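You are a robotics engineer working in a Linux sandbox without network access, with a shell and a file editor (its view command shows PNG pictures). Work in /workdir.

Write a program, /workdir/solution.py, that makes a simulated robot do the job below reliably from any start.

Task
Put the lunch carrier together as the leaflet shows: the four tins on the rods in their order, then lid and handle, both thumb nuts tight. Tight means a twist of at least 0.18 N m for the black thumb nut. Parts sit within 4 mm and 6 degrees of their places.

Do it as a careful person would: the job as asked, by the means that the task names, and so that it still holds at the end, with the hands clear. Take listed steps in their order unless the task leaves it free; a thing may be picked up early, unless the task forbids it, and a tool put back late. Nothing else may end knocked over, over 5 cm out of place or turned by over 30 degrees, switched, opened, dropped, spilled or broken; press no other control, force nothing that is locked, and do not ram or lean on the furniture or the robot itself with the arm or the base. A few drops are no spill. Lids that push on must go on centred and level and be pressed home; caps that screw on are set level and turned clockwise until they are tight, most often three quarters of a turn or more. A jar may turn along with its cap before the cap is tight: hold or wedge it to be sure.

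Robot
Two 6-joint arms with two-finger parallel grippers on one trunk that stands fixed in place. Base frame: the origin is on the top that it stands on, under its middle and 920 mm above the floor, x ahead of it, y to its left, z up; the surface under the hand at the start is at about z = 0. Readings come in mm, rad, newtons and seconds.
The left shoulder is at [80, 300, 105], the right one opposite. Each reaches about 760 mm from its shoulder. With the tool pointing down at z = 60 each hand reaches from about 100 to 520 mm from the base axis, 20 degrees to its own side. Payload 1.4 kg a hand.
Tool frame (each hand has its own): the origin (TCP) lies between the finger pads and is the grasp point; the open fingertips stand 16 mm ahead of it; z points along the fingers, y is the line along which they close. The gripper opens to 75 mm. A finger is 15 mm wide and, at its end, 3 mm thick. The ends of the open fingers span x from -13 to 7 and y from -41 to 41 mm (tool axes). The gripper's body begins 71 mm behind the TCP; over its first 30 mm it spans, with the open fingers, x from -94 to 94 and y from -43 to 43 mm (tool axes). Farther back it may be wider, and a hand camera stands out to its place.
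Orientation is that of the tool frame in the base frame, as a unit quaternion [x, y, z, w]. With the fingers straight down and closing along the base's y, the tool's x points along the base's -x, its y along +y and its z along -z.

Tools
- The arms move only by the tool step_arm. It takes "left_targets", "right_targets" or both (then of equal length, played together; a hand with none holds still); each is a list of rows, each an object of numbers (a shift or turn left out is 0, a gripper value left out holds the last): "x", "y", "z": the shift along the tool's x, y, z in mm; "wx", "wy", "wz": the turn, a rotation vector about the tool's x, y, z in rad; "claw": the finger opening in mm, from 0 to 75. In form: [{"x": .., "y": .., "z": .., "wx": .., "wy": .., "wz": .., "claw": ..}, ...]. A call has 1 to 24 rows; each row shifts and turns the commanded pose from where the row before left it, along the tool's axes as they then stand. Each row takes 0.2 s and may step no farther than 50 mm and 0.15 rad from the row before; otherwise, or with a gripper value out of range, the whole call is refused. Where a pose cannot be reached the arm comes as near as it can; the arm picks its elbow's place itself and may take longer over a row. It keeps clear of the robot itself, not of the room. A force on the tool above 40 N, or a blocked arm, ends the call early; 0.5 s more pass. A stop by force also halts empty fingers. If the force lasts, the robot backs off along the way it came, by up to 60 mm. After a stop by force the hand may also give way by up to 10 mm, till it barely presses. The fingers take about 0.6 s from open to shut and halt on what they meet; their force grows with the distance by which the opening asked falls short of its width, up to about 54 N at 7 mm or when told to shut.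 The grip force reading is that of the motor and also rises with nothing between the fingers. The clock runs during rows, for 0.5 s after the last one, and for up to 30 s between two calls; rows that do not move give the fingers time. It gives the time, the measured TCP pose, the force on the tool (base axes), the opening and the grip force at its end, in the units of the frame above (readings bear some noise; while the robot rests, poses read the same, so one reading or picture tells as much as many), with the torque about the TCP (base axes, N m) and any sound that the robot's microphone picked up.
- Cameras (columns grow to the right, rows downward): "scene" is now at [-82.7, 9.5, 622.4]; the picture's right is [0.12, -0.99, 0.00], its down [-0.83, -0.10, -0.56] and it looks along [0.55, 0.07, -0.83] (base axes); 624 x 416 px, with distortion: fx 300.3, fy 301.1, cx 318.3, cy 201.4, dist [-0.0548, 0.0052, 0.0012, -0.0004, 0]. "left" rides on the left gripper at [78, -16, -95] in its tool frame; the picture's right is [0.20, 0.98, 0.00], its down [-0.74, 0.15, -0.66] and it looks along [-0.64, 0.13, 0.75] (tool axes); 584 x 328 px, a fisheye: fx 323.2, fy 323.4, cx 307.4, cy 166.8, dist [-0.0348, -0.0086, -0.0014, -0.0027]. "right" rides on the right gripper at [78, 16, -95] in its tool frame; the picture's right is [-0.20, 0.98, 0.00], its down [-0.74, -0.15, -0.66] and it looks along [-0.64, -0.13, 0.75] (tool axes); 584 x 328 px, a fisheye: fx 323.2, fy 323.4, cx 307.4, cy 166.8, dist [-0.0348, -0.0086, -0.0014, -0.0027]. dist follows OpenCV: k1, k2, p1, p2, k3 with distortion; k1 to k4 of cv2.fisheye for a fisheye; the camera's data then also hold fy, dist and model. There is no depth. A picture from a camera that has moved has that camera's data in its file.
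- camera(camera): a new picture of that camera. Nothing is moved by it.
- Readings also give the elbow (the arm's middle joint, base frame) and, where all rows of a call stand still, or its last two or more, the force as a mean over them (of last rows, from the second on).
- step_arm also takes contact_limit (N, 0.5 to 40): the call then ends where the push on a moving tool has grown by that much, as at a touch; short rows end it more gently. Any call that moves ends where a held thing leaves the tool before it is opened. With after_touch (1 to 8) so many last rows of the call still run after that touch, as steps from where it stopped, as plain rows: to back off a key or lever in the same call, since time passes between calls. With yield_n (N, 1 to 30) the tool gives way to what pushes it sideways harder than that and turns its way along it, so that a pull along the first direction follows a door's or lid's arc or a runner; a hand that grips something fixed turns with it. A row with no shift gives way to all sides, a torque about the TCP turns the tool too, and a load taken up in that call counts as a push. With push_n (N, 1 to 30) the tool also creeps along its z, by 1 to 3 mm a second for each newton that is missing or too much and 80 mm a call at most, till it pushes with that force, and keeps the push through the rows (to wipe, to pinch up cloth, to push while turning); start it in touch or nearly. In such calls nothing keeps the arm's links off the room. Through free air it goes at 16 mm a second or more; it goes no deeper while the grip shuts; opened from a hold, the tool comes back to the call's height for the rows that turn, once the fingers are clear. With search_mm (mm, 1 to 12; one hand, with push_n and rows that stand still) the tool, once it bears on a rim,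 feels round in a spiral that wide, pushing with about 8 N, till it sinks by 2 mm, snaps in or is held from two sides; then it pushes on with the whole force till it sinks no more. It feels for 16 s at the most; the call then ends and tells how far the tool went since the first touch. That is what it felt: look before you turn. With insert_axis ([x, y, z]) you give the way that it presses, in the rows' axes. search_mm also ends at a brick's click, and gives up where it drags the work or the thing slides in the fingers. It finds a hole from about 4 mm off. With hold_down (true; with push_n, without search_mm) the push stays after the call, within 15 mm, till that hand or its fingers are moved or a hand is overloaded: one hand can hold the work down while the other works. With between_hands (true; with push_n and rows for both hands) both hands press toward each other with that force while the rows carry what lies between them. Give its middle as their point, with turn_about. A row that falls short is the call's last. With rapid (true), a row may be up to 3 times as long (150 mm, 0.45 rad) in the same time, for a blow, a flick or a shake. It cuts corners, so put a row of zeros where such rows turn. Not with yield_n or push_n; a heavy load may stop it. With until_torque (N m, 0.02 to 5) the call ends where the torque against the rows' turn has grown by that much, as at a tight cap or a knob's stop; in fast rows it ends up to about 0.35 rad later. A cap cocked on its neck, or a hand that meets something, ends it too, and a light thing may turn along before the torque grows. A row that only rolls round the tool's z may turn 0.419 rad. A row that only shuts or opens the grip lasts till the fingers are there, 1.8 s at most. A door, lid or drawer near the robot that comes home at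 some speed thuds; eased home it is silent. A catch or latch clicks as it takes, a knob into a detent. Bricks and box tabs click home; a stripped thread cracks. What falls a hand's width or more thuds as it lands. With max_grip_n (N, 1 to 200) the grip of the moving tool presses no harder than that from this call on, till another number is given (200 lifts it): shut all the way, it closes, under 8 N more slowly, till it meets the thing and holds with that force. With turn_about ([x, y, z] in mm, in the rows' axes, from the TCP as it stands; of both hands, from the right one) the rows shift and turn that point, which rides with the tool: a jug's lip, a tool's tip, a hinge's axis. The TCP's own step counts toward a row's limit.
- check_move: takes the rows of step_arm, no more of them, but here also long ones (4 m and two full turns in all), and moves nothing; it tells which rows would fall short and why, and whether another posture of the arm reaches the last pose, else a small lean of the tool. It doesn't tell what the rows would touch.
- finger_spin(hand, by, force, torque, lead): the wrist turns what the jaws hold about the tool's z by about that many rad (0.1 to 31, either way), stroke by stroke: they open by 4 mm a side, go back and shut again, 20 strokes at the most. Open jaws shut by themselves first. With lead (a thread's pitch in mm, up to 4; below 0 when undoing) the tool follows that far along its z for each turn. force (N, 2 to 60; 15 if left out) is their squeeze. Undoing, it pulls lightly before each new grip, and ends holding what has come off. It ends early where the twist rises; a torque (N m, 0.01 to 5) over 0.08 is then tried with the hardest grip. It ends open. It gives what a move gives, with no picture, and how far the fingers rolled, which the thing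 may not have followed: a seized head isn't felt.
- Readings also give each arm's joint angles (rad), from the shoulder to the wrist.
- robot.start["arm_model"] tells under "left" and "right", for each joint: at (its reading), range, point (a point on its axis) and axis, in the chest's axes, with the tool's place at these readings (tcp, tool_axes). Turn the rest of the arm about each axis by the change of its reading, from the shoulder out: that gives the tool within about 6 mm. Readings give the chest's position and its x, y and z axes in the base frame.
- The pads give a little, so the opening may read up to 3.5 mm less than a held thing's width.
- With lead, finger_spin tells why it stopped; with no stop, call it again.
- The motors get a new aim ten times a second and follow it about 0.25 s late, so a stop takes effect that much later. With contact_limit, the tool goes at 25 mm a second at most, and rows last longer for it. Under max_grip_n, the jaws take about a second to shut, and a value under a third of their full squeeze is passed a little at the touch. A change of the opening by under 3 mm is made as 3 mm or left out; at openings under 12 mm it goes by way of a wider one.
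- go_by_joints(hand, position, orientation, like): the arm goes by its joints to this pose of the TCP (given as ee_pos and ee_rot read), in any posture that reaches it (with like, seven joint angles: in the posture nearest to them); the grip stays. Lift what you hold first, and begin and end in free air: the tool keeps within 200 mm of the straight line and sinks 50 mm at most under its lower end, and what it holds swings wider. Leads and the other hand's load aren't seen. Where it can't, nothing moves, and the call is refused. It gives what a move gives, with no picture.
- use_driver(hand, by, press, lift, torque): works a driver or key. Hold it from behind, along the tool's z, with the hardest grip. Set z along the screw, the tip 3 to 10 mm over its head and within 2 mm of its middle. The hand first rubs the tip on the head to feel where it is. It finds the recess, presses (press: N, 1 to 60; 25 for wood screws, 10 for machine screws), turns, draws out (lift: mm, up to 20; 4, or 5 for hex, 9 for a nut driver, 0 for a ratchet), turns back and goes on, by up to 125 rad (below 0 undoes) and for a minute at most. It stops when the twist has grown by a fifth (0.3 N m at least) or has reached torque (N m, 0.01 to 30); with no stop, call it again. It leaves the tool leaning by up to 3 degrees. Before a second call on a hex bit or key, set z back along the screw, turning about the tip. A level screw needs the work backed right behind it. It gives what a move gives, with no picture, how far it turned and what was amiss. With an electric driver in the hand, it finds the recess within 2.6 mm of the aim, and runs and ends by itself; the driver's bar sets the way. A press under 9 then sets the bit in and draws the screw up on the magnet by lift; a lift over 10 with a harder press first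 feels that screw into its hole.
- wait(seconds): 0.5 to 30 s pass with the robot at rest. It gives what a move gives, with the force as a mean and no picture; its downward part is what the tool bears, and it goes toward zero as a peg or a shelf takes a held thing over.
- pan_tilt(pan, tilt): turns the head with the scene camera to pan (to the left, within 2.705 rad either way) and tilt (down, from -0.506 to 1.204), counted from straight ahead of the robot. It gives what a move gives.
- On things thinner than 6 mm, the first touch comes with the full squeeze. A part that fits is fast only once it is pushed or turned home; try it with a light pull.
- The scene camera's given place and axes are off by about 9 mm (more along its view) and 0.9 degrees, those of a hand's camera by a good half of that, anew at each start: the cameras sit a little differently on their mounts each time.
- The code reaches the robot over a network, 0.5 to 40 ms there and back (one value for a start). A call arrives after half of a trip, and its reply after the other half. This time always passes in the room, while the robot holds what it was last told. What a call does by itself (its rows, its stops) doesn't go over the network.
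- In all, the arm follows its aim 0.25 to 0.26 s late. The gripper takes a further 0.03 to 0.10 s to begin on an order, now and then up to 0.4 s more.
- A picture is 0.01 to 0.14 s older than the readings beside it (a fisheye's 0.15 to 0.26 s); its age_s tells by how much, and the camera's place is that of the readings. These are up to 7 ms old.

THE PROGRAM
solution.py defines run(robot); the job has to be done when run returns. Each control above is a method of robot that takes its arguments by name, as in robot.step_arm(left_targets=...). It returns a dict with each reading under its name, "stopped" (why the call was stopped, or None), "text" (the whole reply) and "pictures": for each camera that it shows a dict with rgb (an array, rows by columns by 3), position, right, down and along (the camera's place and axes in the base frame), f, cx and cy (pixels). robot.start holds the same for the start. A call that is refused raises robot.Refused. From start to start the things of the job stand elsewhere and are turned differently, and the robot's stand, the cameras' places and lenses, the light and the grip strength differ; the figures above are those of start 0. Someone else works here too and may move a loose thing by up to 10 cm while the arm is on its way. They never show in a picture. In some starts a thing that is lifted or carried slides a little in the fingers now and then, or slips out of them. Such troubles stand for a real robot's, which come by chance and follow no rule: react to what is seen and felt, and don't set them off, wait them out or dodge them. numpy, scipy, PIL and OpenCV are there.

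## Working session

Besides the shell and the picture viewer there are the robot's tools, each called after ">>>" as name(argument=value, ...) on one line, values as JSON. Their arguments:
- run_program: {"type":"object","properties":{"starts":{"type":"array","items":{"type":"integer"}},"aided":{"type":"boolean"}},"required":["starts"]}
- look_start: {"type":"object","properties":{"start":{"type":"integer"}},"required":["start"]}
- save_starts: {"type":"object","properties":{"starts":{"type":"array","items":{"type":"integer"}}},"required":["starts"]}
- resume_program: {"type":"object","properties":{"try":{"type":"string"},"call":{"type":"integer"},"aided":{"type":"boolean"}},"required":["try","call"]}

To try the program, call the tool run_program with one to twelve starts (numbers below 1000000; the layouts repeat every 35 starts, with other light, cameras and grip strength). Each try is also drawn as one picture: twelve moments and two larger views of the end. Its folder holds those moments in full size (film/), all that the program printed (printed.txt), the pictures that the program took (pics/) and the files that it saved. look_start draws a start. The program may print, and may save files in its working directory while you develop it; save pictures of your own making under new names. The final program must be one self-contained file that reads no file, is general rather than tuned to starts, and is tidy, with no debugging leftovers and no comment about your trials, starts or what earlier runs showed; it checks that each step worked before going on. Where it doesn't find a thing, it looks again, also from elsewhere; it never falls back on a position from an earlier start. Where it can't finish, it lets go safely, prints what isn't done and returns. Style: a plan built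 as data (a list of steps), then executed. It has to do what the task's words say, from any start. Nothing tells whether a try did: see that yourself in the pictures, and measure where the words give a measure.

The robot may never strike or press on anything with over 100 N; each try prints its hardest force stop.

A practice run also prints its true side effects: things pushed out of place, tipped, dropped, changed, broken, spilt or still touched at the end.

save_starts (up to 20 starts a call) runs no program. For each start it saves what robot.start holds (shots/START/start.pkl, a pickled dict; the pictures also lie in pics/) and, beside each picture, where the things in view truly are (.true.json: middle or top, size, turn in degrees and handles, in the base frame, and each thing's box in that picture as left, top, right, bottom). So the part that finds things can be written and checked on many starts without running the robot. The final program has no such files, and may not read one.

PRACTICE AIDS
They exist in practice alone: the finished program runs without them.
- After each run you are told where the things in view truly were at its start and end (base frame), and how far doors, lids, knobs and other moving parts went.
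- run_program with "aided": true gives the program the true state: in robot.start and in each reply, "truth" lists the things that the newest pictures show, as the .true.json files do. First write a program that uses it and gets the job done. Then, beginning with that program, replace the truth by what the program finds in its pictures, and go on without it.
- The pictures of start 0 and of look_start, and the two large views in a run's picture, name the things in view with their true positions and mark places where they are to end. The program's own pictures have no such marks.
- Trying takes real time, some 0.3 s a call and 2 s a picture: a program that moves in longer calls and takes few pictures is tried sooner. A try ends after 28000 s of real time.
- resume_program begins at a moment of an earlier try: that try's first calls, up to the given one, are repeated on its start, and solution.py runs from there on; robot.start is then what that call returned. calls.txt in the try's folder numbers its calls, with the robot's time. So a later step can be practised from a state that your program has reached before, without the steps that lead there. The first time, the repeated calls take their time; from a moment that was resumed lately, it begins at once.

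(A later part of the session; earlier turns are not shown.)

View /tmp/top.png

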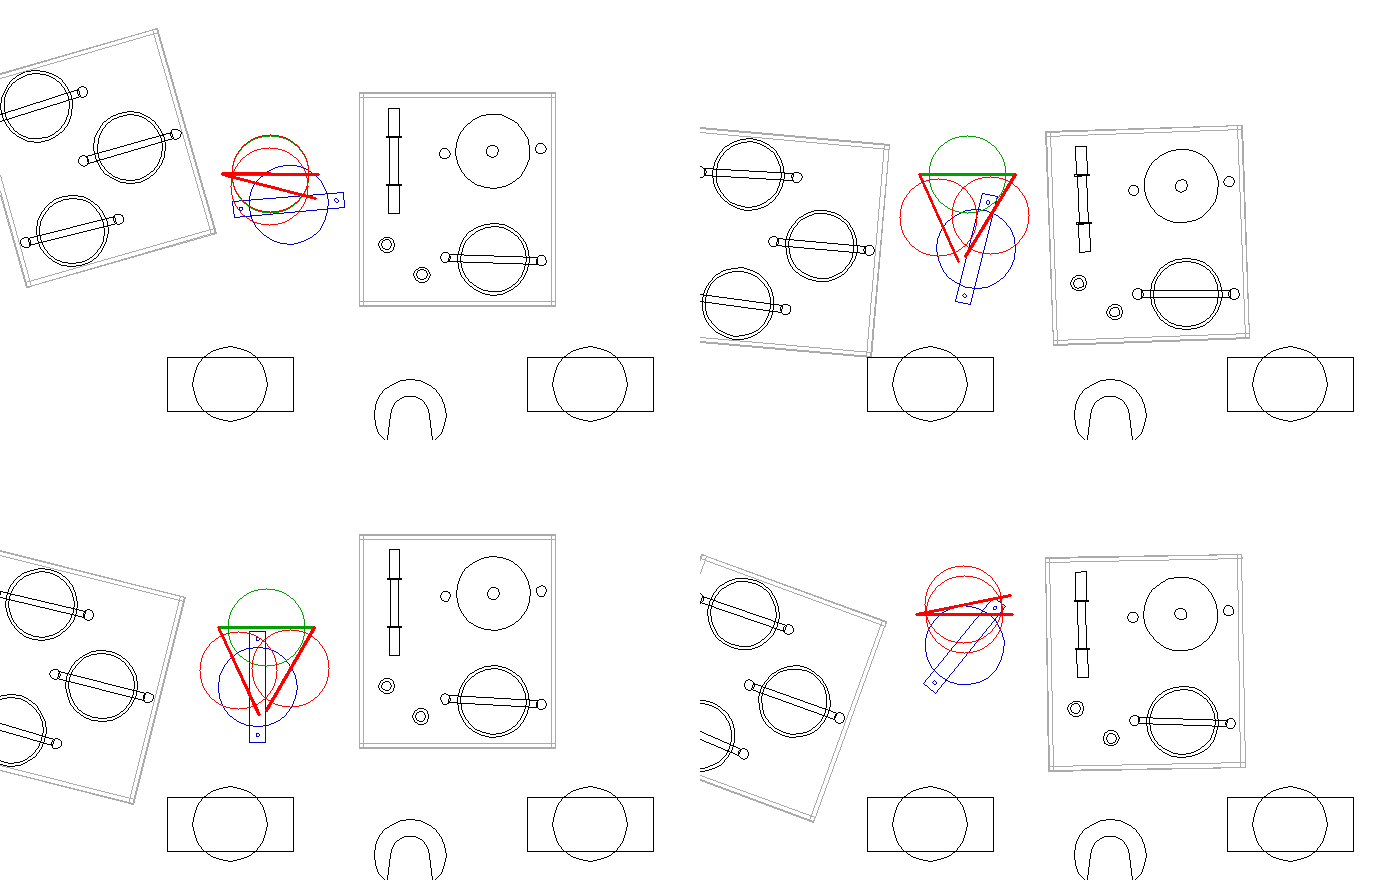

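```bash
cd /workdir; wc -l src/*; cat src/90_nuts.py
```

```text
   104 src/10_geom.py
   114 src/20_arm.py
   141 src/30_shot.py
   126 src/40_shapes.py
   182 src/50_fit.py
   176 src/60_find.py
   157 src/70_room.py
   192 src/80_cell.py
   189 src/82_look.py
   108 src/85_grips.py
   282 src/88_skills.py
   230 src/90_nuts.py
    83 src/95_plan.py
  2084 total


# ---------------------------------------------------------------- the thumb nuts

PITCH, THREAD_START, NUT_SEAT = 1., ROD_TOP - 3, SEAT_HEIGHTS["handle"] + 6
TIGHT, STILL_TIGHT, TOO_HARD = 0.3, 0.22, 0.5    # N m over what a hand reads while its nut runs free
LEFT, RIGHT = -1, 1


def nut_on(cell, side):
    """The nut that is on this rod, if any."""
    place = on_rod(cell.frame.pose, side, THREAD_START)
    return next((part for part in cell.seats if part.shape is NUT and norm((part.pose - place)[:2, 3]) < ROD_X), None)


def note_nut_on_rod(cell, nut):
    side = min((LEFT, RIGHT), key=lambda side: norm((on_rod(cell.frame.pose, side, 0) - nut.pose)[:2, 3]))
    nut.pose = on_rod(cell.frame.pose, side, THREAD_START)
    cell.seats[nut] = inverse(cell.frame.pose) @ nut.pose


def stays_down(cell, hand, pull):
    """Lift the held thing by so many mm; if it doesn't follow, take the pull back and return True."""
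    start = hand.where()
    cell.slide(hand, shift(z=pull) @ start, 3, still=2)
    check_hold(hand)
    if (hand.where() - start)[2, 3] > 0.46 * (hand.meant() - start)[2, 3] or (hand.meant() - start)[2, 3] < pull / 2:
        return False
    cell.slide(hand, shift(z=-1.5) @ hand.where(), GENTLE)
    return True


def catch_thread(cell, hand, side, places, first, width, aside):
    """One try at setting the held nut on its rod, so many mm aside, and turning it into the thread."""
    def at(gap, azimuth=first):
        return shift(*aside) @ on_rod(cell.frame.pose, side, ROD_TOP, azimuth) @ shift(z=gap) @ hand.grip

    cell.settle(hand, at(7), 1.2)
    gauge(cell, hand, places)
    cell.settle(hand, at(3.5), 0.8, rounds=12)
    cell.ease_down(hand, at(-5.5), 2.7)
    cell.drive({hand: hand.solve(at(np.linspace(-5.5, -6.5, 12), first - np.linspace(0, width, 12)))}, 13, still=2)
    check_hold(hand)
    if stays_down(cell, hand, 8) or stays_down(cell, hand, 9):
        return True
    cell.drive({hand: hand.solve(at(12, first - np.linspace(width, 0, 12)))}, LADEN)
    return False


def start_nut(cell, side):
    """Start a nut on the left or right rod."""
    if nut_on(cell, side):
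        return
    grips, place, goal_costs = GRIPS[NUT].poses, on_rod(cell.frame.pose, side, THREAD_START), {}
    nut = max((thing for thing in cell.things if thing.shape is NUT and thing not in cell.seats),
              key=lambda thing: thing.pose[1, 3])
    for hand in cell.hands:
        costs = grip_cost(cell, hand, nut, place @ turn(Z, AZIMUTHS), grips[:len(KNOB_TILTS)], 18)
        by_width = np.maximum.accumulate([np.roll(costs, k, 0) for k in range(10)]).min(1)[[3, 4, 5, 9]]
        goal_costs[hand] = np.resize(np.minimum(by_width, by_width[0] + 1200).mean(0), len(grips))
    hand = fetch(cell, nut, goal_costs)
    hand.grip = turn(Z, -math.atan2(hand.grip[1, 2], hand.grip[0, 2])) @ hand.grip
    costs = grip_cost(cell, hand, nut, place @ turn(Z, AZIMUTHS), hand.grip[None], 18)[:, 0]
    first, width = widest_window(costs < costs.min() + 500)
    if width < 9 * DEG:
        raise Trouble("no room to turn the %s" % nut.name)
    first, width = first - max(0, width - 45 * DEG) / 2, min(width, 45 * DEG)
    above = on_rod(cell.frame.pose, side, CLEAR_ABOVE + 3, first) @ hand.grip
    cell.travel(hand, hand.solve(above))
    check_hold(hand)
    cell.settle(hand, above, 2.5, rounds=4)
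    places = stations(cell, cell.other(hand), [nut, cell.frame], place[:3, 3] + [0, 0, 9], 3)
    gauge(cell, hand, places)
    asides = [(0, 0)] + [(1.4 * math.cos(2.4 * k), 1.4 * math.sin(2.4 * k)) for k in range(9)]
    if not any(catch_thread(cell, hand, side, places, first, width, aside) for aside in asides):
        raise Trouble("the %s doesn't take the thread" % nut.name)
    note_nut_on_rod(cell, nut)
    let_go(cell, hand, check=False)


class Turner:
    """One hand at the nut on its side, with the lean and the range of azimuths in which it has the longest strokes."""

    def __init__(self, cell, hand, other=None):
        self.cell, self.hand, self.nut = cell, hand, nut_on(cell, hand.side)
        self.place = self.home = shift(*self.nut.pose[:3, 3])    # the nut as this hand has it, now and at first
        self.beyond = 0.                                         # how far beyond its proper place in the fingers it lies
        room = Room(hand, GRIPS[NUT].opening, [thing for thing in cell.things if thing is not self.nut],
                    other_arm=other and other.sweep())
        windows = []
        for tilt in np.arange(45, 86, 10) * DEG:
            heights = on_rod(cell.frame.pose, hand.side, THREAD_START) @ shift(z=[0, -5 * PITCH])
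            fine = np.isfinite(room.cost(heights @ turning_grip(AZIMUTHS, tilt)[:, None], least=3))
            windows.append((*widest_window(fine), tilt))
        self.first, self.width, self.tilt = max(windows, key=lambda window: min(window[1], 110 * DEG) + 0.3 * window[2])

    def grip(self, turned):
        """The tool in the nut's axes, so far clockwise from the beginning of a stroke."""
        return turn(Z, self.first - turned) @ shift(-self.beyond) @ turning_grip(0, self.tilt)

    def sweep(self):
        tools = self.home @ self.grip(np.linspace(0, self.width, 4))
        middles, radii = balls_of(self.hand, self.hand.solve(tools), GRIPS[NUT].opening)
        return middles.reshape(-1, 3), np.tile(radii, 4)

    def narrow(self, width):
        self.first, self.width = self.first - (self.width - width) / 2, width

    def turned(self, tool):
        return wrapped(self.first - math.atan2(tool[1, 2], tool[0, 2]))

    def turns_left(self):
        return (self.cell.seats[self.nut][2, 3] - NUT_SEAT) / PITCH

    def way(self, end, pull):
        """True angles for going on to this turn; the nut is drawn towards its home by up to so many mm."""
        homeward = (self.home - self.place)[:2, 3]
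        middle = shift(*homeward * min(1.5, pull / (norm(homeward) + 1e-6))) @ self.place
        return self.hand.solve(middle @ self.grip(np.linspace(self.turned(self.hand.meant()), end, 12)))

    def approach(self):
        carrier = whole_carrier(self.cell)
        grip = inverse(carrier.pose) @ self.place @ self.grip(self.width / 2)
        approach(self.cell, self.hand, carrier, grip, GRIPS[NUT].opening)
        self.place = self.home = shift(*(carrier.pose @ self.cell.seats[self.nut])[:3, 3])

    def look(self):
        """See where the nut lies between the open fingers."""
        carrier = whole_carrier(self.cell)
        if look_closely(self.cell, self.hand, carrier, []):
            seen = shift(*(carrier.pose @ self.cell.seats[self.nut])[:2, 3], self.place[2, 3])
            self.place = seen if norm(seen - self.place).max() < 8 else self.place
        proper = self.hand.where() @ inverse(turning_grip(0, self.tilt))
        self.beyond = dot((self.place - proper)[:2, 3], unit(proper[:2, 0]))

    def follow(self, turned):
        """The shut fingers have turned the nut by so much: it is where they are, and lower on its rod."""
        tool, lower = self.hand.where(), shift(z=-PITCH * turned / (2 * math.pi))
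        self.place = lower @ shift(*(tool @ inverse(self.grip(self.turned(tool))))[:2, 3], self.place[2, 3])
        self.cell.seats[self.nut] = lower @ self.cell.seats[self.nut]

    def twist(self):
        """How hard the nut resists: the torque about its axis, less what was read while it surely ran free."""
        lever = self.grip(self.turned(self.hand.where()))[:3, 3] / 1000
        self.hand.twists.append((self.hand.torque + np.cross(lever, self.hand.force))[2])
        return self.hand.twists[-1] - np.clip(np.median(self.hand.twists[:10]), 0.08, 0.25)


def go_to_nuts(cell):
    """Bring the open fingers of each hand around its nut, ready for strokes of the same length."""
    cramped, roomy = sorted((Turner(cell, hand) for hand in cell.hands), key=lambda turner: turner.width)
    cramped.narrow(min(cramped.width - 5 * DEG, 100 * DEG))
    turners = [cramped, Turner(cell, roomy.hand, cramped)]
    width = min(turner.width for turner in turners)
    if width < 15 * DEG:
        raise Trouble("no room to turn the nuts")
    for hand in cell.hands:
        park(cell, hand)
    for turner in turners:
        turner.narrow(width)
        turner.approach()
    follow_nuts(cell, turners)
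    return turners


def swing(cell, turners, end, pace, pull=0.):
    stopped = cell.drive({turner.hand: turner.way(end, pull) for turner in turners}, pace, still=2)
    if stopped:
        raise Trouble("turning the nuts: " + stopped)


def follow_nuts(cell, turners):
    """The carrier stands where its nuts are."""
    left, right = (turner.place[:2, 3] for turner in sorted(turners, key=lambda turner: turner.hand.side))
    cell.stand_frame([*(left + right) / 2, cell.frame.pose[2, 3]], math.atan2(*(left - right)[::-1]))


def regrip(cell, turners):
    """With open fingers back to the beginning of a stroke, and shut them on the nuts."""
    if max(norm((turner.place - turner.home)[:2, 3]) for turner in turners) > 13:
        clear_hands(cell)
        turners[:] = go_to_nuts(cell)
    for turner in turners:
        turner.beyond = 0.
    swing(cell, turners, 0, 26)
    for turner in turners:
        turner.hand.learn(0.3)
        turner.look()
    cell.set_claw(cell.hands, 0, max_grip_n=FULL_GRIP)
    low, high = GRIPS[NUT].width
    if not all(low < hand.opening < high for hand in cell.hands):
        raise Trouble("a hand has missed its nut")
    for turner in turners:
        turner.follow(0)


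def stroke(cell, turners, hands, limit, longest=math.pi):
    """Grip both nuts, and turn those in these hands till they resist; returns the hands whose nuts have not."""
    regrip(cell, turners)
    going = {turner: [] for turner in turners if turner.hand in hands}
    starts = [turner.turned(turner.hand.where()) for turner in turners]
    width = min(turners[0].width, longest)
    careful = any(turner.turns_left() < 0.8 or max(turner.hand.twists[-2:], default=0) > 0.3 for turner in going)
    count = max(4, round(width / (10 * DEG))) if careful else math.ceil(width / (55 * DEG))
    for end in np.linspace(0, width, 1 + count)[1:]:
        swing(cell, list(going), end, 10 if careful else 20, 9)
        for turner, twists in list(going.items()):
            twists.append(turner.twist())
            if twists[-1] > TOO_HARD or np.median(([0, 0] + twists)[-3:]) > limit:
                del going[turner]
                ease(cell, turner.hand)
        if not going:
            break
    for turner, start in zip(turners, starts):
        turner.follow(turner.turned(turner.hand.where()) - start)
    follow_nuts(cell, turners)
    cell.set_claw(cell.hands, GRIPS[NUT].opening)
    return [turner.hand for turner in going]


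def tighten_nuts(cell):
    """Run both nuts down side by side till they are tight, and try them again with a fresh grip."""
    turners, loose = go_to_nuts(cell), cell.hands
    for _ in range(4):
        while loose and min(turner.turns_left() for turner in turners) > -3:
            loose = stroke(cell, turners, loose, TIGHT)
        loose = stroke(cell, turners, cell.hands, STILL_TIGHT, 40 * DEG)
        if not loose:
            return
    raise Trouble("the nuts don't get tight")
```

```bash
cd /workdir; cat src/95_plan.py; cat dev/dry.py; cat dev/dry3.py; cat dev/t52.py
```

```text
# ---------------------------------------------------------------- the job

def draw_back(cell, hand):
    """Take an empty hand out from whatever may stand around its fingers."""
    if hand.where()[2, 3] > 290:
        return
    ease(cell, hand)
    cell.set_claw([hand], max(hand.claw, hand.opening + 14))
    for back in (STAND_OFF, STAND_OFF / 2):
        goal = hand.meant() @ shift(z=-back)
        if np.isfinite(cell.room(hand).cost(goal[None], least=0)):
            cell.slide(hand, goal, 8)
            return


def put_back(cell, hand):
    """Leave the held thing where it is if something holds it there, or else at a free place nearby."""
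    thing, hand.wanted = hand.held, hand.now
    if thing.shape is NUT and over_rods(cell, thing) and stays_down(cell, hand, 9):
        note_nut_on_rod(cell, thing)
    if thing is cell.frame or thing in cell.seats or not lift(cell, hand):
        return let_go(cell, hand, check=False)
    places = free_places(cell, thing)
    costs = grip_cost(cell, hand, thing, places, hand.grip[None])[:, 0] + 2 * norm((places - thing.pose)[:, :2, 3])
    if not np.isfinite(costs).any():
        raise Trouble("no place to put the %s down" % thing.name)
    put_aside(cell, hand, places[costs.argmin()])


def clear_hands(cell):
    """Empty both hands and take them out of the way."""
    for hand in sorted(cell.hands, key=lambda hand: hand.held is not None):
        try:
            if hand.held:
                put_back(cell, hand)
        except Trouble as trouble:
            print("While putting back:", trouble)
            if hand.held:
                raise
        draw_back(cell, hand)
        park(cell, hand)


def regroup(cell):
    """After a step has failed: free the hands, and find out how things stand."""
    if cell.last_grip:
        cell.failed_grips.append(cell.last_grip)
    clear_hands(cell)
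    if cell.frame:
        look_again(cell)


PLAN = ([("find the parts", survey), ("stand the frame within reach of both hands", set_up_frame)]
        + [("put the %s on the rods" % name, put_on_rods, name) for name in SEAT_HEIGHTS]
        + [("start the left nut", start_nut, LEFT), ("start the right nut", start_nut, RIGHT)]
        + [("tighten both nuts", tighten_nuts), ("take the hands clear", clear_hands)])
TRIES = 4


def carry_out(cell, what, skill, *details):
    """Do one step of the plan, with a few tries; returns whether it worked."""
    for attempt in range(TRIES):
        try:
            if attempt:
                regroup(cell)
            cell.last_grip = None
            skill(cell, *details)
            print("Done:", what)
            return True
        except (Trouble, cell.robot.Refused) as trouble:
            print("Could not %s: %s" % (what, trouble))
    return False


def run(robot):
    cell = Cell(robot)
    for number, step in enumerate(PLAN):
        if not carry_out(cell, *step):
            carry_out(cell, "let go and take the hands clear", clear_hands)
            print("Not done:", "; ".join(what for what, *_ in PLAN[number:]))
            return
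# kinematic dry run over the layouts
import os,time,traceback
from world import *
import lib
NAMES=dict(blue='blue tin',white='white tin',red='red tin',green='green tin')
W={TIN:4,LID:20,HANDLE:19,NUT:26,FRAME:5.5}
class Stat: rows=0; calls=0; pics=0; log=[]
def call(self,rows,**o):
    Stat.calls+=1; Stat.rows+=len(list(rows.values())[0])
    for h in self.hands:
        h.now=h.wanted
        h.opening=h.claw if h.claw>0 else (W[h.held.shape] if h.held else h.opening)
        if h.held: h.held.pose=h.where()@inverse(h.grip)
    return dict(stopped=None,text='')
def snap(self,hand):
    Stat.pics+=1
    hand.last_shot=Shot(hand,{e:(e.now,e.opening) for e in self.hands},D.start['pictures'][hand.name]); return hand.last_shot
def bf(shots,loose,things,*a):
    for t in loose: t.support=(1,1); t.seen=1
    return True
def sd(cell,hand,pose):
    cell.slide(hand,shift(z=-2)@pose@hand.grip,GENTLE); hand.held.pose=pose; lib.let_go(cell,hand)
def ct(cell,hand,side,places,first,width,aside):
    Stat.log.append('w%d'%(width/DEG+.5))
    at=lambda gap,az=first: on_rod(cell.frame.pose,side,ROD_TOP+gap,az)@hand.grip
    cell.slide(hand,at(-3),3); cell.drive({hand:hand.solve(at(-3,first-np.linspace(0,width,12)))},10); return True
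pa=lib.put_aside; pk=lib.take
def put(cell,hand,place): Stat.log.append('aside'); pa(cell,hand,place)
def tk(cell,hand,thing,grip):
    Stat.log.append(thing.name[:2]+':'+hand.name[0]); ch=lib.check_hold; lib.check_hold=lambda h:None; pk(cell,hand,thing,grip); lib.check_hold=ch; hand.opening=W[thing.shape]
Cell.call=call; Cell.snap=snap; lib.best_fit=bf; lib.set_down=sd; lib.catch_thread=ct; lib.put_aside=put; lib.take=tk; Hand.learn=lambda s,x:None
lib.look_again=lambda cell:[park(cell,h) for h in cell.hands]
r0=Room.route
def route(self,a,b,ch):
    t=time.time(); w,m=r0(self,a,b,ch)
    if m<17 or time.time()-t>8: Stat.log.append('[m%d %ds %s]'%(m,time.time()-t,traceback.extract_stack()[-3].name))
    return w,m
Room.route=route
def dry(s):
    cell,N=world(s); Stat.rows=Stat.calls=Stat.pics=0; Stat.log=[]; t0=time.time()
    for t in cell.things: t.name=NAMES.get(t.name,t.name)
    cell.frame=N['frame']
    for h in cell.hands: h.claw=h.opening=20; snap(cell,h)
    try:
        Stat.log.append('R%d'%round(nut_room(cell,cell.frame.pose)/DEG)); set_up_frame(cell); Stat.log.append('R%d y%d'%(round(nut_room(cell,cell.frame.pose)/DEG),yaw_of(cell.frame.pose)/DEG%180))
        if os.environ.get('ONLY'): raise Trouble('')
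        for n,z in (('blue tin',6),('white tin',53),('red tin',100),('green tin',147),('lid',194.5),('handle',208.5)): put_on_rods(cell,n); cell.follow_frame()
        for side in(-1,1): start_nut(cell,side)
        T=go_to_nuts(cell); Stat.log+=['%s t%d %d'%(t.hand.name[0],t.tilt/DEG+.5,round(t.first/DEG)) for t in T]+['W%d'%(T[0].width/DEG+.5)]
    except Trouble as e: Stat.log.append('FAIL '+str(e)+' '+'>'.join(f.name for f in traceback.extract_tb(e.__traceback__)[1:]))
    print(s,cell.frame.pose[:2,3].round().astype(int),' '.join(Stat.log),'| %ds robot %d pics %ds cpu'%(Stat.rows*.2+Stat.calls*.5,Stat.pics,time.time()-t0),flush=True)
if __name__=='__main__':
    for s in sys.argv[1:]: dry(int(s))
# dry run with the plan's retries
from dry import *
def dry3(s):
    cell,N=world(s); Stat.rows=Stat.calls=Stat.pics=0; Stat.log=[]; t0=time.time(); D.Refused=KeyError
    for t in cell.things: t.name=NAMES.get(t.name,t.name)
    cell.frame=N['frame']
    for h in cell.hands: h.claw=h.opening=20; snap(cell,h)
    lib.print=lambda *a: Stat.log.append('<'+' '.join(map(str,a))+'>') if a[0]!='Done:' else None
    def nuts(cell): T=go_to_nuts(cell); Stat.log+=['W%d'%(T[0].width/DEG+.5)]
    for step in PLAN[1:-2]+[('nuts',nuts),PLAN[-1]]:
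        if not carry_out(cell,*step): Stat.log.append('FAIL'); break
    print(s,cell.frame.pose[:2,3].round().astype(int),' '.join(Stat.log),'| %ds robot %ds cpu'%(Stat.rows*.2+Stat.calls*.5,time.time()-t0),flush=True)
for s in sys.argv[1:]: dry3(int(s))
from dry import *
for s in range(35):
    cell,N=world(s); cell.frame=N['frame']; t=time.time()
    for h in cell.hands: h.claw=h.opening=20; snap(cell,h)
    st,r=best_stand(cell); print(s,cell.frame.pose[:2,3].round(),round(yaw_of(cell.frame.pose)/DEG%180),'R',round(nut_room(cell,cell.frame.pose)/DEG),'->',st[:2,3].round(),round(yaw_of(st)/DEG),round(r/DEG),'gap',clearances(cell,cell.frame,st[None]).round(),round(time.time()-t))
```

```bash
cd /workdir; cat src/88_skills.py; diff bak/src_c9a/88_skills.py src/88_skills.py | head -150
```

```text
# ---------------------------------------------------------------- taking and leaving things

def look_closely(cell, hand, thing, shots):
    """One more picture of a standing thing; its pose is then as this hand's newest picture has it."""
    shots.append(cell.snap(hand))
    camera, before = shots[-1].pose, thing.pose
    found = best_fit(shots, {thing: np.r_[[0.3 * DEG] * 2, 0.06, 5, 5, 1.5]}, cell.things if thing in cell.things else [thing])
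    thing.pose = camera @ inverse(shots[-1].pose) @ thing.pose if found else before
    return found


def check_hold(hand):
    low, high = GRIPS[hand.held.shape].width
    if not low < hand.opening < high:
        thing, hand.held = hand.held, None
        thing.pose = standing(*thing.pose[:2, 3], TRAY_FLOOR, yaw_of(thing.pose))
        raise Trouble("the fingers don't hold the %s" % thing.name)


def approach(cell, hand, thing, grip, opening):
    """Bring the open fingers around the thing, looking at it on the way."""
    hand.claw, shots = opening, []
    cell.travel(hand, hand.solve(thing.pose @ grip @ shift(z=-STAND_OFF)))
    for back, within in ((STAND_OFF / 2, 2), (0, 1.2)):
        if not look_closely(cell, hand, thing, shots):
            raise Trouble("the %s is not where it was" % thing.name)
        goal = thing.pose @ grip @ shift(z=-back)
        blocked = cell.slide(hand, goal, GENTLE, contact_limit=20) or norm(hand.miss(goal)) > 7 or hand.pressed()
        if not blocked:
            hand.learn(0.7)
            cell.settle(hand, goal, within, rounds=4)
        if blocked or norm(hand.miss(goal)) > 4:
            raise Trouble("the hand met something on its way to the %s" % thing.name)


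def take(cell, hand, thing, grip):
    park(cell, cell.other(hand))
    cell.last_grip = hand, thing.pose @ grip
    approach(cell, hand, thing, grip, GRIPS[thing.shape].opening)
    cell.set_claw([hand], 0, max_grip_n=FULL_GRIP)
    hand.held, hand.grip = thing, inverse(thing.pose) @ hand.where()
    check_hold(hand)
    hand.wanted = hand.now


def over_rods(cell, thing):
    """Whether the thing's holes are about in line with the rods."""
    holes = carry(inverse(cell.frame.pose) @ thing.pose, thing.shape.holes)
    return np.hypot(np.abs(holes[:, 0]) - ROD_X, holes[:, 1]).max() < 25


def lift(cell, hand):
    """Raise the held thing straight up, clear of the rods or of the table; returns whether it came along."""
    thing, start = hand.held, hand.meant()
    threaded = over_rods(cell, thing)
    height = max((CLEAR_ABOVE if threaded else LIFT + TRAY_FLOOR) - thing.pose[2, 3], 1)
    for up in np.linspace(0, height, 2 + int(height // 55))[1:]:
        cell.slide(hand, shift(z=up) @ start, GENTLE if threaded else 8)
        check_hold(hand)
        if hand.miss(hand.meant())[:, 2].min() < -16:
            return False
    hand.learn(0.7)
    return True


def ease(cell, hand):
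    """Take the strain off the arm: aim for where it is."""
    hand.held, hand.wanted, hand.heading = None, hand.now, np.zeros(6)
    cell.slide(hand, hand.where(), GENTLE, still=0)


def let_go(cell, hand, check=True):
    """Open the fingers, draw back along them, and see that the thing has stayed."""
    thing, shots = hand.held, []
    ease(cell, hand)
    cell.set_claw([hand], GRIPS[thing.shape].opening)
    thing.pose, start = levelled(thing.pose), hand.meant()
    for back in (STAND_OFF / 2, STAND_OFF):
        cell.slide(hand, start @ shift(z=-back), 8, still=2)
        hand.learn(0.7)
        stays = not check or look_closely(cell, hand, thing, shots)
    if not stays:
        raise Trouble("the %s is not where it was put" % thing.name)


def set_down(cell, hand, pose):
    """Lower the held thing from just above a pose till it stands, and leave it there."""
    thing = hand.held
    for depth in (2, 6, 10, 14):
        cell.slide(hand, shift(z=-depth) @ pose @ hand.grip, GENTLE)
        check_hold(hand)
        if hand.miss(hand.meant())[:, 2].mean() > 3.5 or hand.pressed():
            break
    if over_rods(cell, thing):
        cell.wiggle(hand)
        check_hold(hand)
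    if abs(thing.pose[2, 3] - pose[2, 3]) > 9:
        raise Trouble("the %s doesn't come to stand" % thing.name)
    thing.pose = standing(*thing.pose[:2, 3], pose[2, 3], yaw_of(thing.pose))
    let_go(cell, hand)


def put_aside(cell, hand, place):
    above = shift(z=LIFT) @ place @ hand.grip
    cell.travel(hand, hand.solve(above))
    check_hold(hand)
    cell.settle(hand, shift(z=10 - LIFT) @ above, 2, rounds=4)
    set_down(cell, hand, place)


def fetch(cell, thing, goal_costs):
    """Get the thing into a hand, in a grip that suits its goal; returns that hand."""
    for detour in (400, 1000, 3000, 9000):
        hand, grip, place = next_move(cell, thing, goal_costs, detour)
        take(cell, hand, thing, grip)
        if not lift(cell, hand):
            raise Trouble("the %s doesn't come up" % thing.name)
        if place is None:
            return hand
        put_aside(cell, hand, place)
    raise Trouble("no grip on the %s that suits its place" % thing.name)


# ---------------------------------------------------------------- the frame

AZIMUTHS = np.arange(-180, 180, 5) * DEG
STRETCHED = 56 * DEG    # with the elbow straighter than this, the joints stick too much for fine work


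def widest_window(fine):
    """The highest azimuth and the width of the longest stretch of AZIMUTHS that is fine."""
    edges = np.flatnonzero(np.diff(np.r_[0, fine, 0])).reshape(-1, 2)
    first, end = max(edges, key=lambda pair: pair[1] - pair[0], default=(0, 0))
    return AZIMUTHS[end - 1], (end - 1 - first) * 5 * DEG


def on_rod(stand, side, height, azimuth=0.):
    """The pose of a nut at this height on the left (-1) or right (1) rod, with the frame at this stand."""
    rod = -side * np.sign(stand[1, 0]) * ROD_X
    return shift(*carry(stand, [[rod, 0, height]])[0]) @ turn(Z, azimuth)


def turning_grip(azimuth, tilt):
    return shift(z=15) @ leaning(azimuth, tilt) @ shift(z=-4)


def nut_room(cell, stand):
    """With the frame at this stand, a measure of how far the nuts can be turned in one go, at their start and later."""
    handle, widths = Thing("handle", HANDLE, stand @ shift(z=SEAT_HEIGHTS["handle"])), []

    def width(hand, side, grip, heights):
        tools = shift(z=heights) @ (on_rod(stand, side, ROD_TOP, AZIMUTHS) @ grip)[:, None]
        bent = np.nan_to_num(hand.solve(tools[:, 0])[:, 2]) > STRETCHED
        return widest_window(bent & np.isfinite(Room(hand, GRIPS[NUT].opening, [handle]).cost(tools, 3)))[1]

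    for hand in cell.hands:
        widths.append(max(width(hand, hand.side, turning_grip(0, tilt * DEG), [-8, -3]) for tilt in (55, 65, 75)) - 15 * DEG)
        widths.append(2 * max(width(each, hand.side, knob_grips(13.5)[3], [-8, 18]) for each in cell.hands))
    return min(*widths, 65 * DEG)


def best_stand(cell):
    """The free pose near the frame's own that leaves the most room for the nuts, and that room."""
    x, y, yaw = combinations(np.arange(300, 411, 22), np.arange(-150, 151, 15) + cell.frame.pose[1, 3],
                             np.array([80, 90, 100]) * DEG)
    stands = standing(x, y, 0, yaw)
    gaps = clearances(cell, cell.frame, stands) * ~over_tray(cell, stands)
    free = np.flatnonzero(gaps >= min(22, gaps.max() - 4))
    rooms = np.array([nut_room(cell, stands[k]) for k in free])
    best = np.argmax(rooms / DEG + 0.2 * gaps[free] - 0.03 * norm((stands[free] - cell.frame.pose)[:, :2, 3]))
    return stands[free[best]], rooms[best]


def dragged(pose, rod, target):
    """The frame's poses while one rod (x in its axes) is led straight to a target, and the other trails."""
    (lead, trail), poses = carry(pose, [[rod, 0, 0], [-rod, 0, 0]])[:, :2], []
    for lead in np.linspace(lead, target, 25):
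        along = unit(lead - trail)
        trail = lead - 2 * ROD_X * along
        poses.append(standing(*(lead + trail) / 2, pose[2, 3], math.atan2(*(along * rod)[::-1])))
    return np.array(poses[::4])


def set_up_frame(cell):
    """Slide the frame by its rods, one at a time, till the hands will have room to turn both nuts."""
    frame, grips = cell.frame, GRIPS[FRAME].poses
    if nut_room(cell, frame.pose) > 47 * DEG:
        return
    stand, best_room = best_stand(cell)
    for attempt in range(5):
        if nut_room(cell, frame.pose) > min(best_room - 7 * DEG, 47 * DEG) - 3 * DEG * attempt:
            break
        moves = []
        for target in (stand, stand @ turn(Z, math.pi)):
            for rod in (ROD_X, -ROD_X):
                way = dragged(frame.pose, rod, carry(target, [[rod, 0, 0]])[0, :2])
                left = norm(carry(way[-1] - target, eyelets(0))).sum()
                bumps = np.maximum(4 - clearances(cell, frame, way[1:]).min(), 0)
                own, trailing = grips[grips[:, 0, 3] * rod > 0], [Thing("rod", ROD, pose @ shift(-rod)) for pose in way[::2]]
                for hand in cell.hands if norm(way[-1] - way[0]).max() > 8 else []:
                    costs = np.sqrt(grip_cost(cell, hand, frame, way, own, 1, trailing).max(0)) + 0.6 * left + 4 * bumps
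                    moves.append((costs.min(), hand, own[costs.argmin()], way))
        cost, hand, grip, way = min(moves, key=lambda move: move[0], default=[np.inf] * 4)
        if not np.isfinite(cost):
            break
        take(cell, hand, frame, grip)
        stopped = cell.drive({hand: hand.solve(way @ inverse(way[0]) @ hand.meant())}, 10, still=2)
        if stopped:
            raise Trouble("the frame doesn't slide: " + stopped)
        let_go(cell, hand, check=False)
        look_again(cell)
    if nut_room(cell, frame.pose) < 12 * DEG:
        raise Trouble("the frame can't be stood so that both rods are in reach")


# ---------------------------------------------------------------- putting parts on the rods

def gauge(cell, hand, places):
    """Find the held part and the rods in the same pictures, by both hands."""
    part, frame = hand.held, cell.frame
    shots = views_from(cell, cell.other(hand), places) + [cell.snap(hand)]
    check_hold(hand)
    before = part.pose, frame.pose
    if not best_fit(shots, {part: np.r_[[3 * DEG] * 3, 4, 4, 4], frame: standing_spread(3, 1)}, cell.things):
        part.pose, frame.pose = before
        raise Trouble("the %s and the rods are not where they should be" % part.name)
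    cell.follow_frame()
    hand.grip = inverse(part.pose) @ hand.where()


def slip_over_tips(cell, hand, seat, places):
    """One try at getting the holes over the rods' tips; if it fails the part is back above them."""
    part = hand.held
    depth = min(14., ROD_TOP - part.shape.holes[0, 2] - seat[2, 3] - 3)

    def at(gap):
        return cell.frame.pose @ shift(z=ROD_TOP + gap - part.shape.holes[0, 2] - seat[2, 3]) @ seat @ hand.grip

    cell.settle(hand, at(7), 1.2)
    gauge(cell, hand, places)
    cell.settle(hand, at(4), 0.9, rounds=14)
    for gap in np.linspace(-3, -depth, 3):
        if cell.ease_down(hand, at(gap), 2) or np.abs(hand.miss(at(gap))).max() > 4:
            break
    else:
        gauge(cell, hand, places)
        if np.abs(hand.miss(at(gap))).max() < 3.5:
            return True
    cell.slide(hand, shift(z=12 - gap) @ hand.meant(), GENTLE)
    gauge(cell, hand, places)
    return False


def put_on_rods(cell, name):
    part, frame, height = cell.named(name), cell.frame, SEAT_HEIGHTS[name]
    if is_seated(cell, part):
        return
    seats, grips, rise = shift(z=height) @ turn(Z, [0, math.pi]), GRIPS[part.shape].poses, CLEAR_ABOVE - height
    costs = {hand: grip_cost(cell, hand, part, frame.pose @ seats, grips, rise).min(0) for hand in cell.hands}
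    hand = fetch(cell, part, costs)
    seat = seats[grip_cost(cell, hand, part, frame.pose @ seats, hand.grip[None], rise).argmin()]
    above = frame.pose @ shift(z=rise) @ seat @ hand.grip
    cell.travel(hand, hand.solve(above))
    check_hold(hand)
    cell.settle(hand, above, 2.5, rounds=4)
    places = stations(cell, cell.other(hand), [part, frame], frame.pose[:3, 3] + [0, 0, CLEAR_ABOVE], 3)
    gauge(cell, hand, places)
    if not any(slip_over_tips(cell, hand, seat, places) for _ in range(4)):
        raise Trouble("the %s doesn't go onto the rods" % name)
    park(cell, cell.other(hand))
    way = part.pose[2, 3] - height - 8
    for up in np.linspace(way, 0, 2 + int(abs(way) // 50))[1:] if way > 0 else []:
        goal = frame.pose @ shift(z=up + 8) @ seat @ hand.grip
        stopped = cell.ease_down(hand, goal, 5, GENTLE)
        check_hold(hand)
        if stopped or hand.miss(goal)[:, 2].max() > 7:
            raise Trouble("the %s sticks on the rods" % name)
    set_down(cell, hand, frame.pose @ seat)
    if not is_seated(cell, part):
        raise Trouble("the %s doesn't sit in its place" % name)
18c18
<         thing.pose = standing(*thing.pose[:2, 3], hand.taken_from[2, 3], yaw_of(thing.pose))
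---
>         thing.pose = standing(*thing.pose[:2, 3], TRAY_FLOOR, yaw_of(thing.pose))
43c43
<     hand.held, hand.grip, hand.taken_from = thing, inverse(thing.pose) @ hand.where(), thing.pose
---
>     hand.held, hand.grip = thing, inverse(thing.pose) @ hand.where()
48,52c48,63
< def pick(cell, hand, thing, grip):
<     take(cell, hand, thing, grip)
<     on_frame = norm((thing.pose - cell.frame.pose)[:2, 3]) < 30
<     cell.slide(hand, shift(z=CLEAR_ABOVE - thing.pose[2, 3] if on_frame else LIFT) @ hand.meant(), 8)
<     check_hold(hand)
---
> def over_rods(cell, thing):
>     """Whether the thing's holes are about in line with the rods."""
>     holes = carry(inverse(cell.frame.pose) @ thing.pose, thing.shape.holes)
>     return np.hypot(np.abs(holes[:, 0]) - ROD_X, holes[:, 1]).max() < 25
> 
> 
> def lift(cell, hand):
>     """Raise the held thing straight up, clear of the rods or of the table; returns whether it came along."""
>     thing, start = hand.held, hand.meant()
>     threaded = over_rods(cell, thing)
>     height = max((CLEAR_ABOVE if threaded else LIFT + TRAY_FLOOR) - thing.pose[2, 3], 1)
>     for up in np.linspace(0, height, 2 + int(height // 55))[1:]:
>         cell.slide(hand, shift(z=up) @ start, GENTLE if threaded else 8)
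>         check_hold(hand)
>         if hand.miss(hand.meant())[:, 2].min() < -16:
>             return False
53a65
>     return True
83a96,98
>     if over_rods(cell, thing):
>         cell.wiggle(hand)
>         check_hold(hand)
102c117,119
<         pick(cell, hand, thing, grip)
---
>         take(cell, hand, thing, grip)
>         if not lift(cell, hand):
>             raise Trouble("the %s doesn't come up" % thing.name)
111a129
> STRETCHED = 56 * DEG    # with the elbow straighter than this, the joints stick too much for fine work
132c150
<     """With the frame at this stand, how far the nuts can be turned in one go, at their start and later; the least."""
---
>     """With the frame at this stand, a measure of how far the nuts can be turned in one go, at their start and later."""
137c155,156
<         return widest_window(np.isfinite(Room(hand, GRIPS[NUT].opening, [handle]).cost(tools, 3)))[1]
---
>         bent = np.nan_to_num(hand.solve(tools[:, 0])[:, 2]) > STRETCHED
>         return widest_window(bent & np.isfinite(Room(hand, GRIPS[NUT].opening, [handle]).cost(tools, 3)))[1]
141c160
<         widths.append(max(width(each, hand.side, knob_grips(13.5)[3], [-8, 18]) for each in cell.hands))
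---
>         widths.append(2 * max(width(each, hand.side, knob_grips(13.5)[3], [-8, 18]) for each in cell.hands))
147c166,167
<     x, y, yaw = combinations(np.arange(300, 400, 22), np.arange(-150, 151, 15) + cell.frame.pose[1, 3], np.array([85, 100]) * DEG)
---
>     x, y, yaw = combinations(np.arange(300, 411, 22), np.arange(-150, 151, 15) + cell.frame.pose[1, 3],
>                              np.array([80, 90, 100]) * DEG)
225c245
<         if cell.slide(hand, at(gap), 3) or np.abs(hand.miss(at(gap))).max() > 4:
---
>         if cell.ease_down(hand, at(gap), 2) or np.abs(hand.miss(at(gap))).max() > 4:
256c276
<         stopped = cell.slide(hand, goal, GENTLE)
---
>         stopped = cell.ease_down(hand, goal, 5, GENTLE)
```

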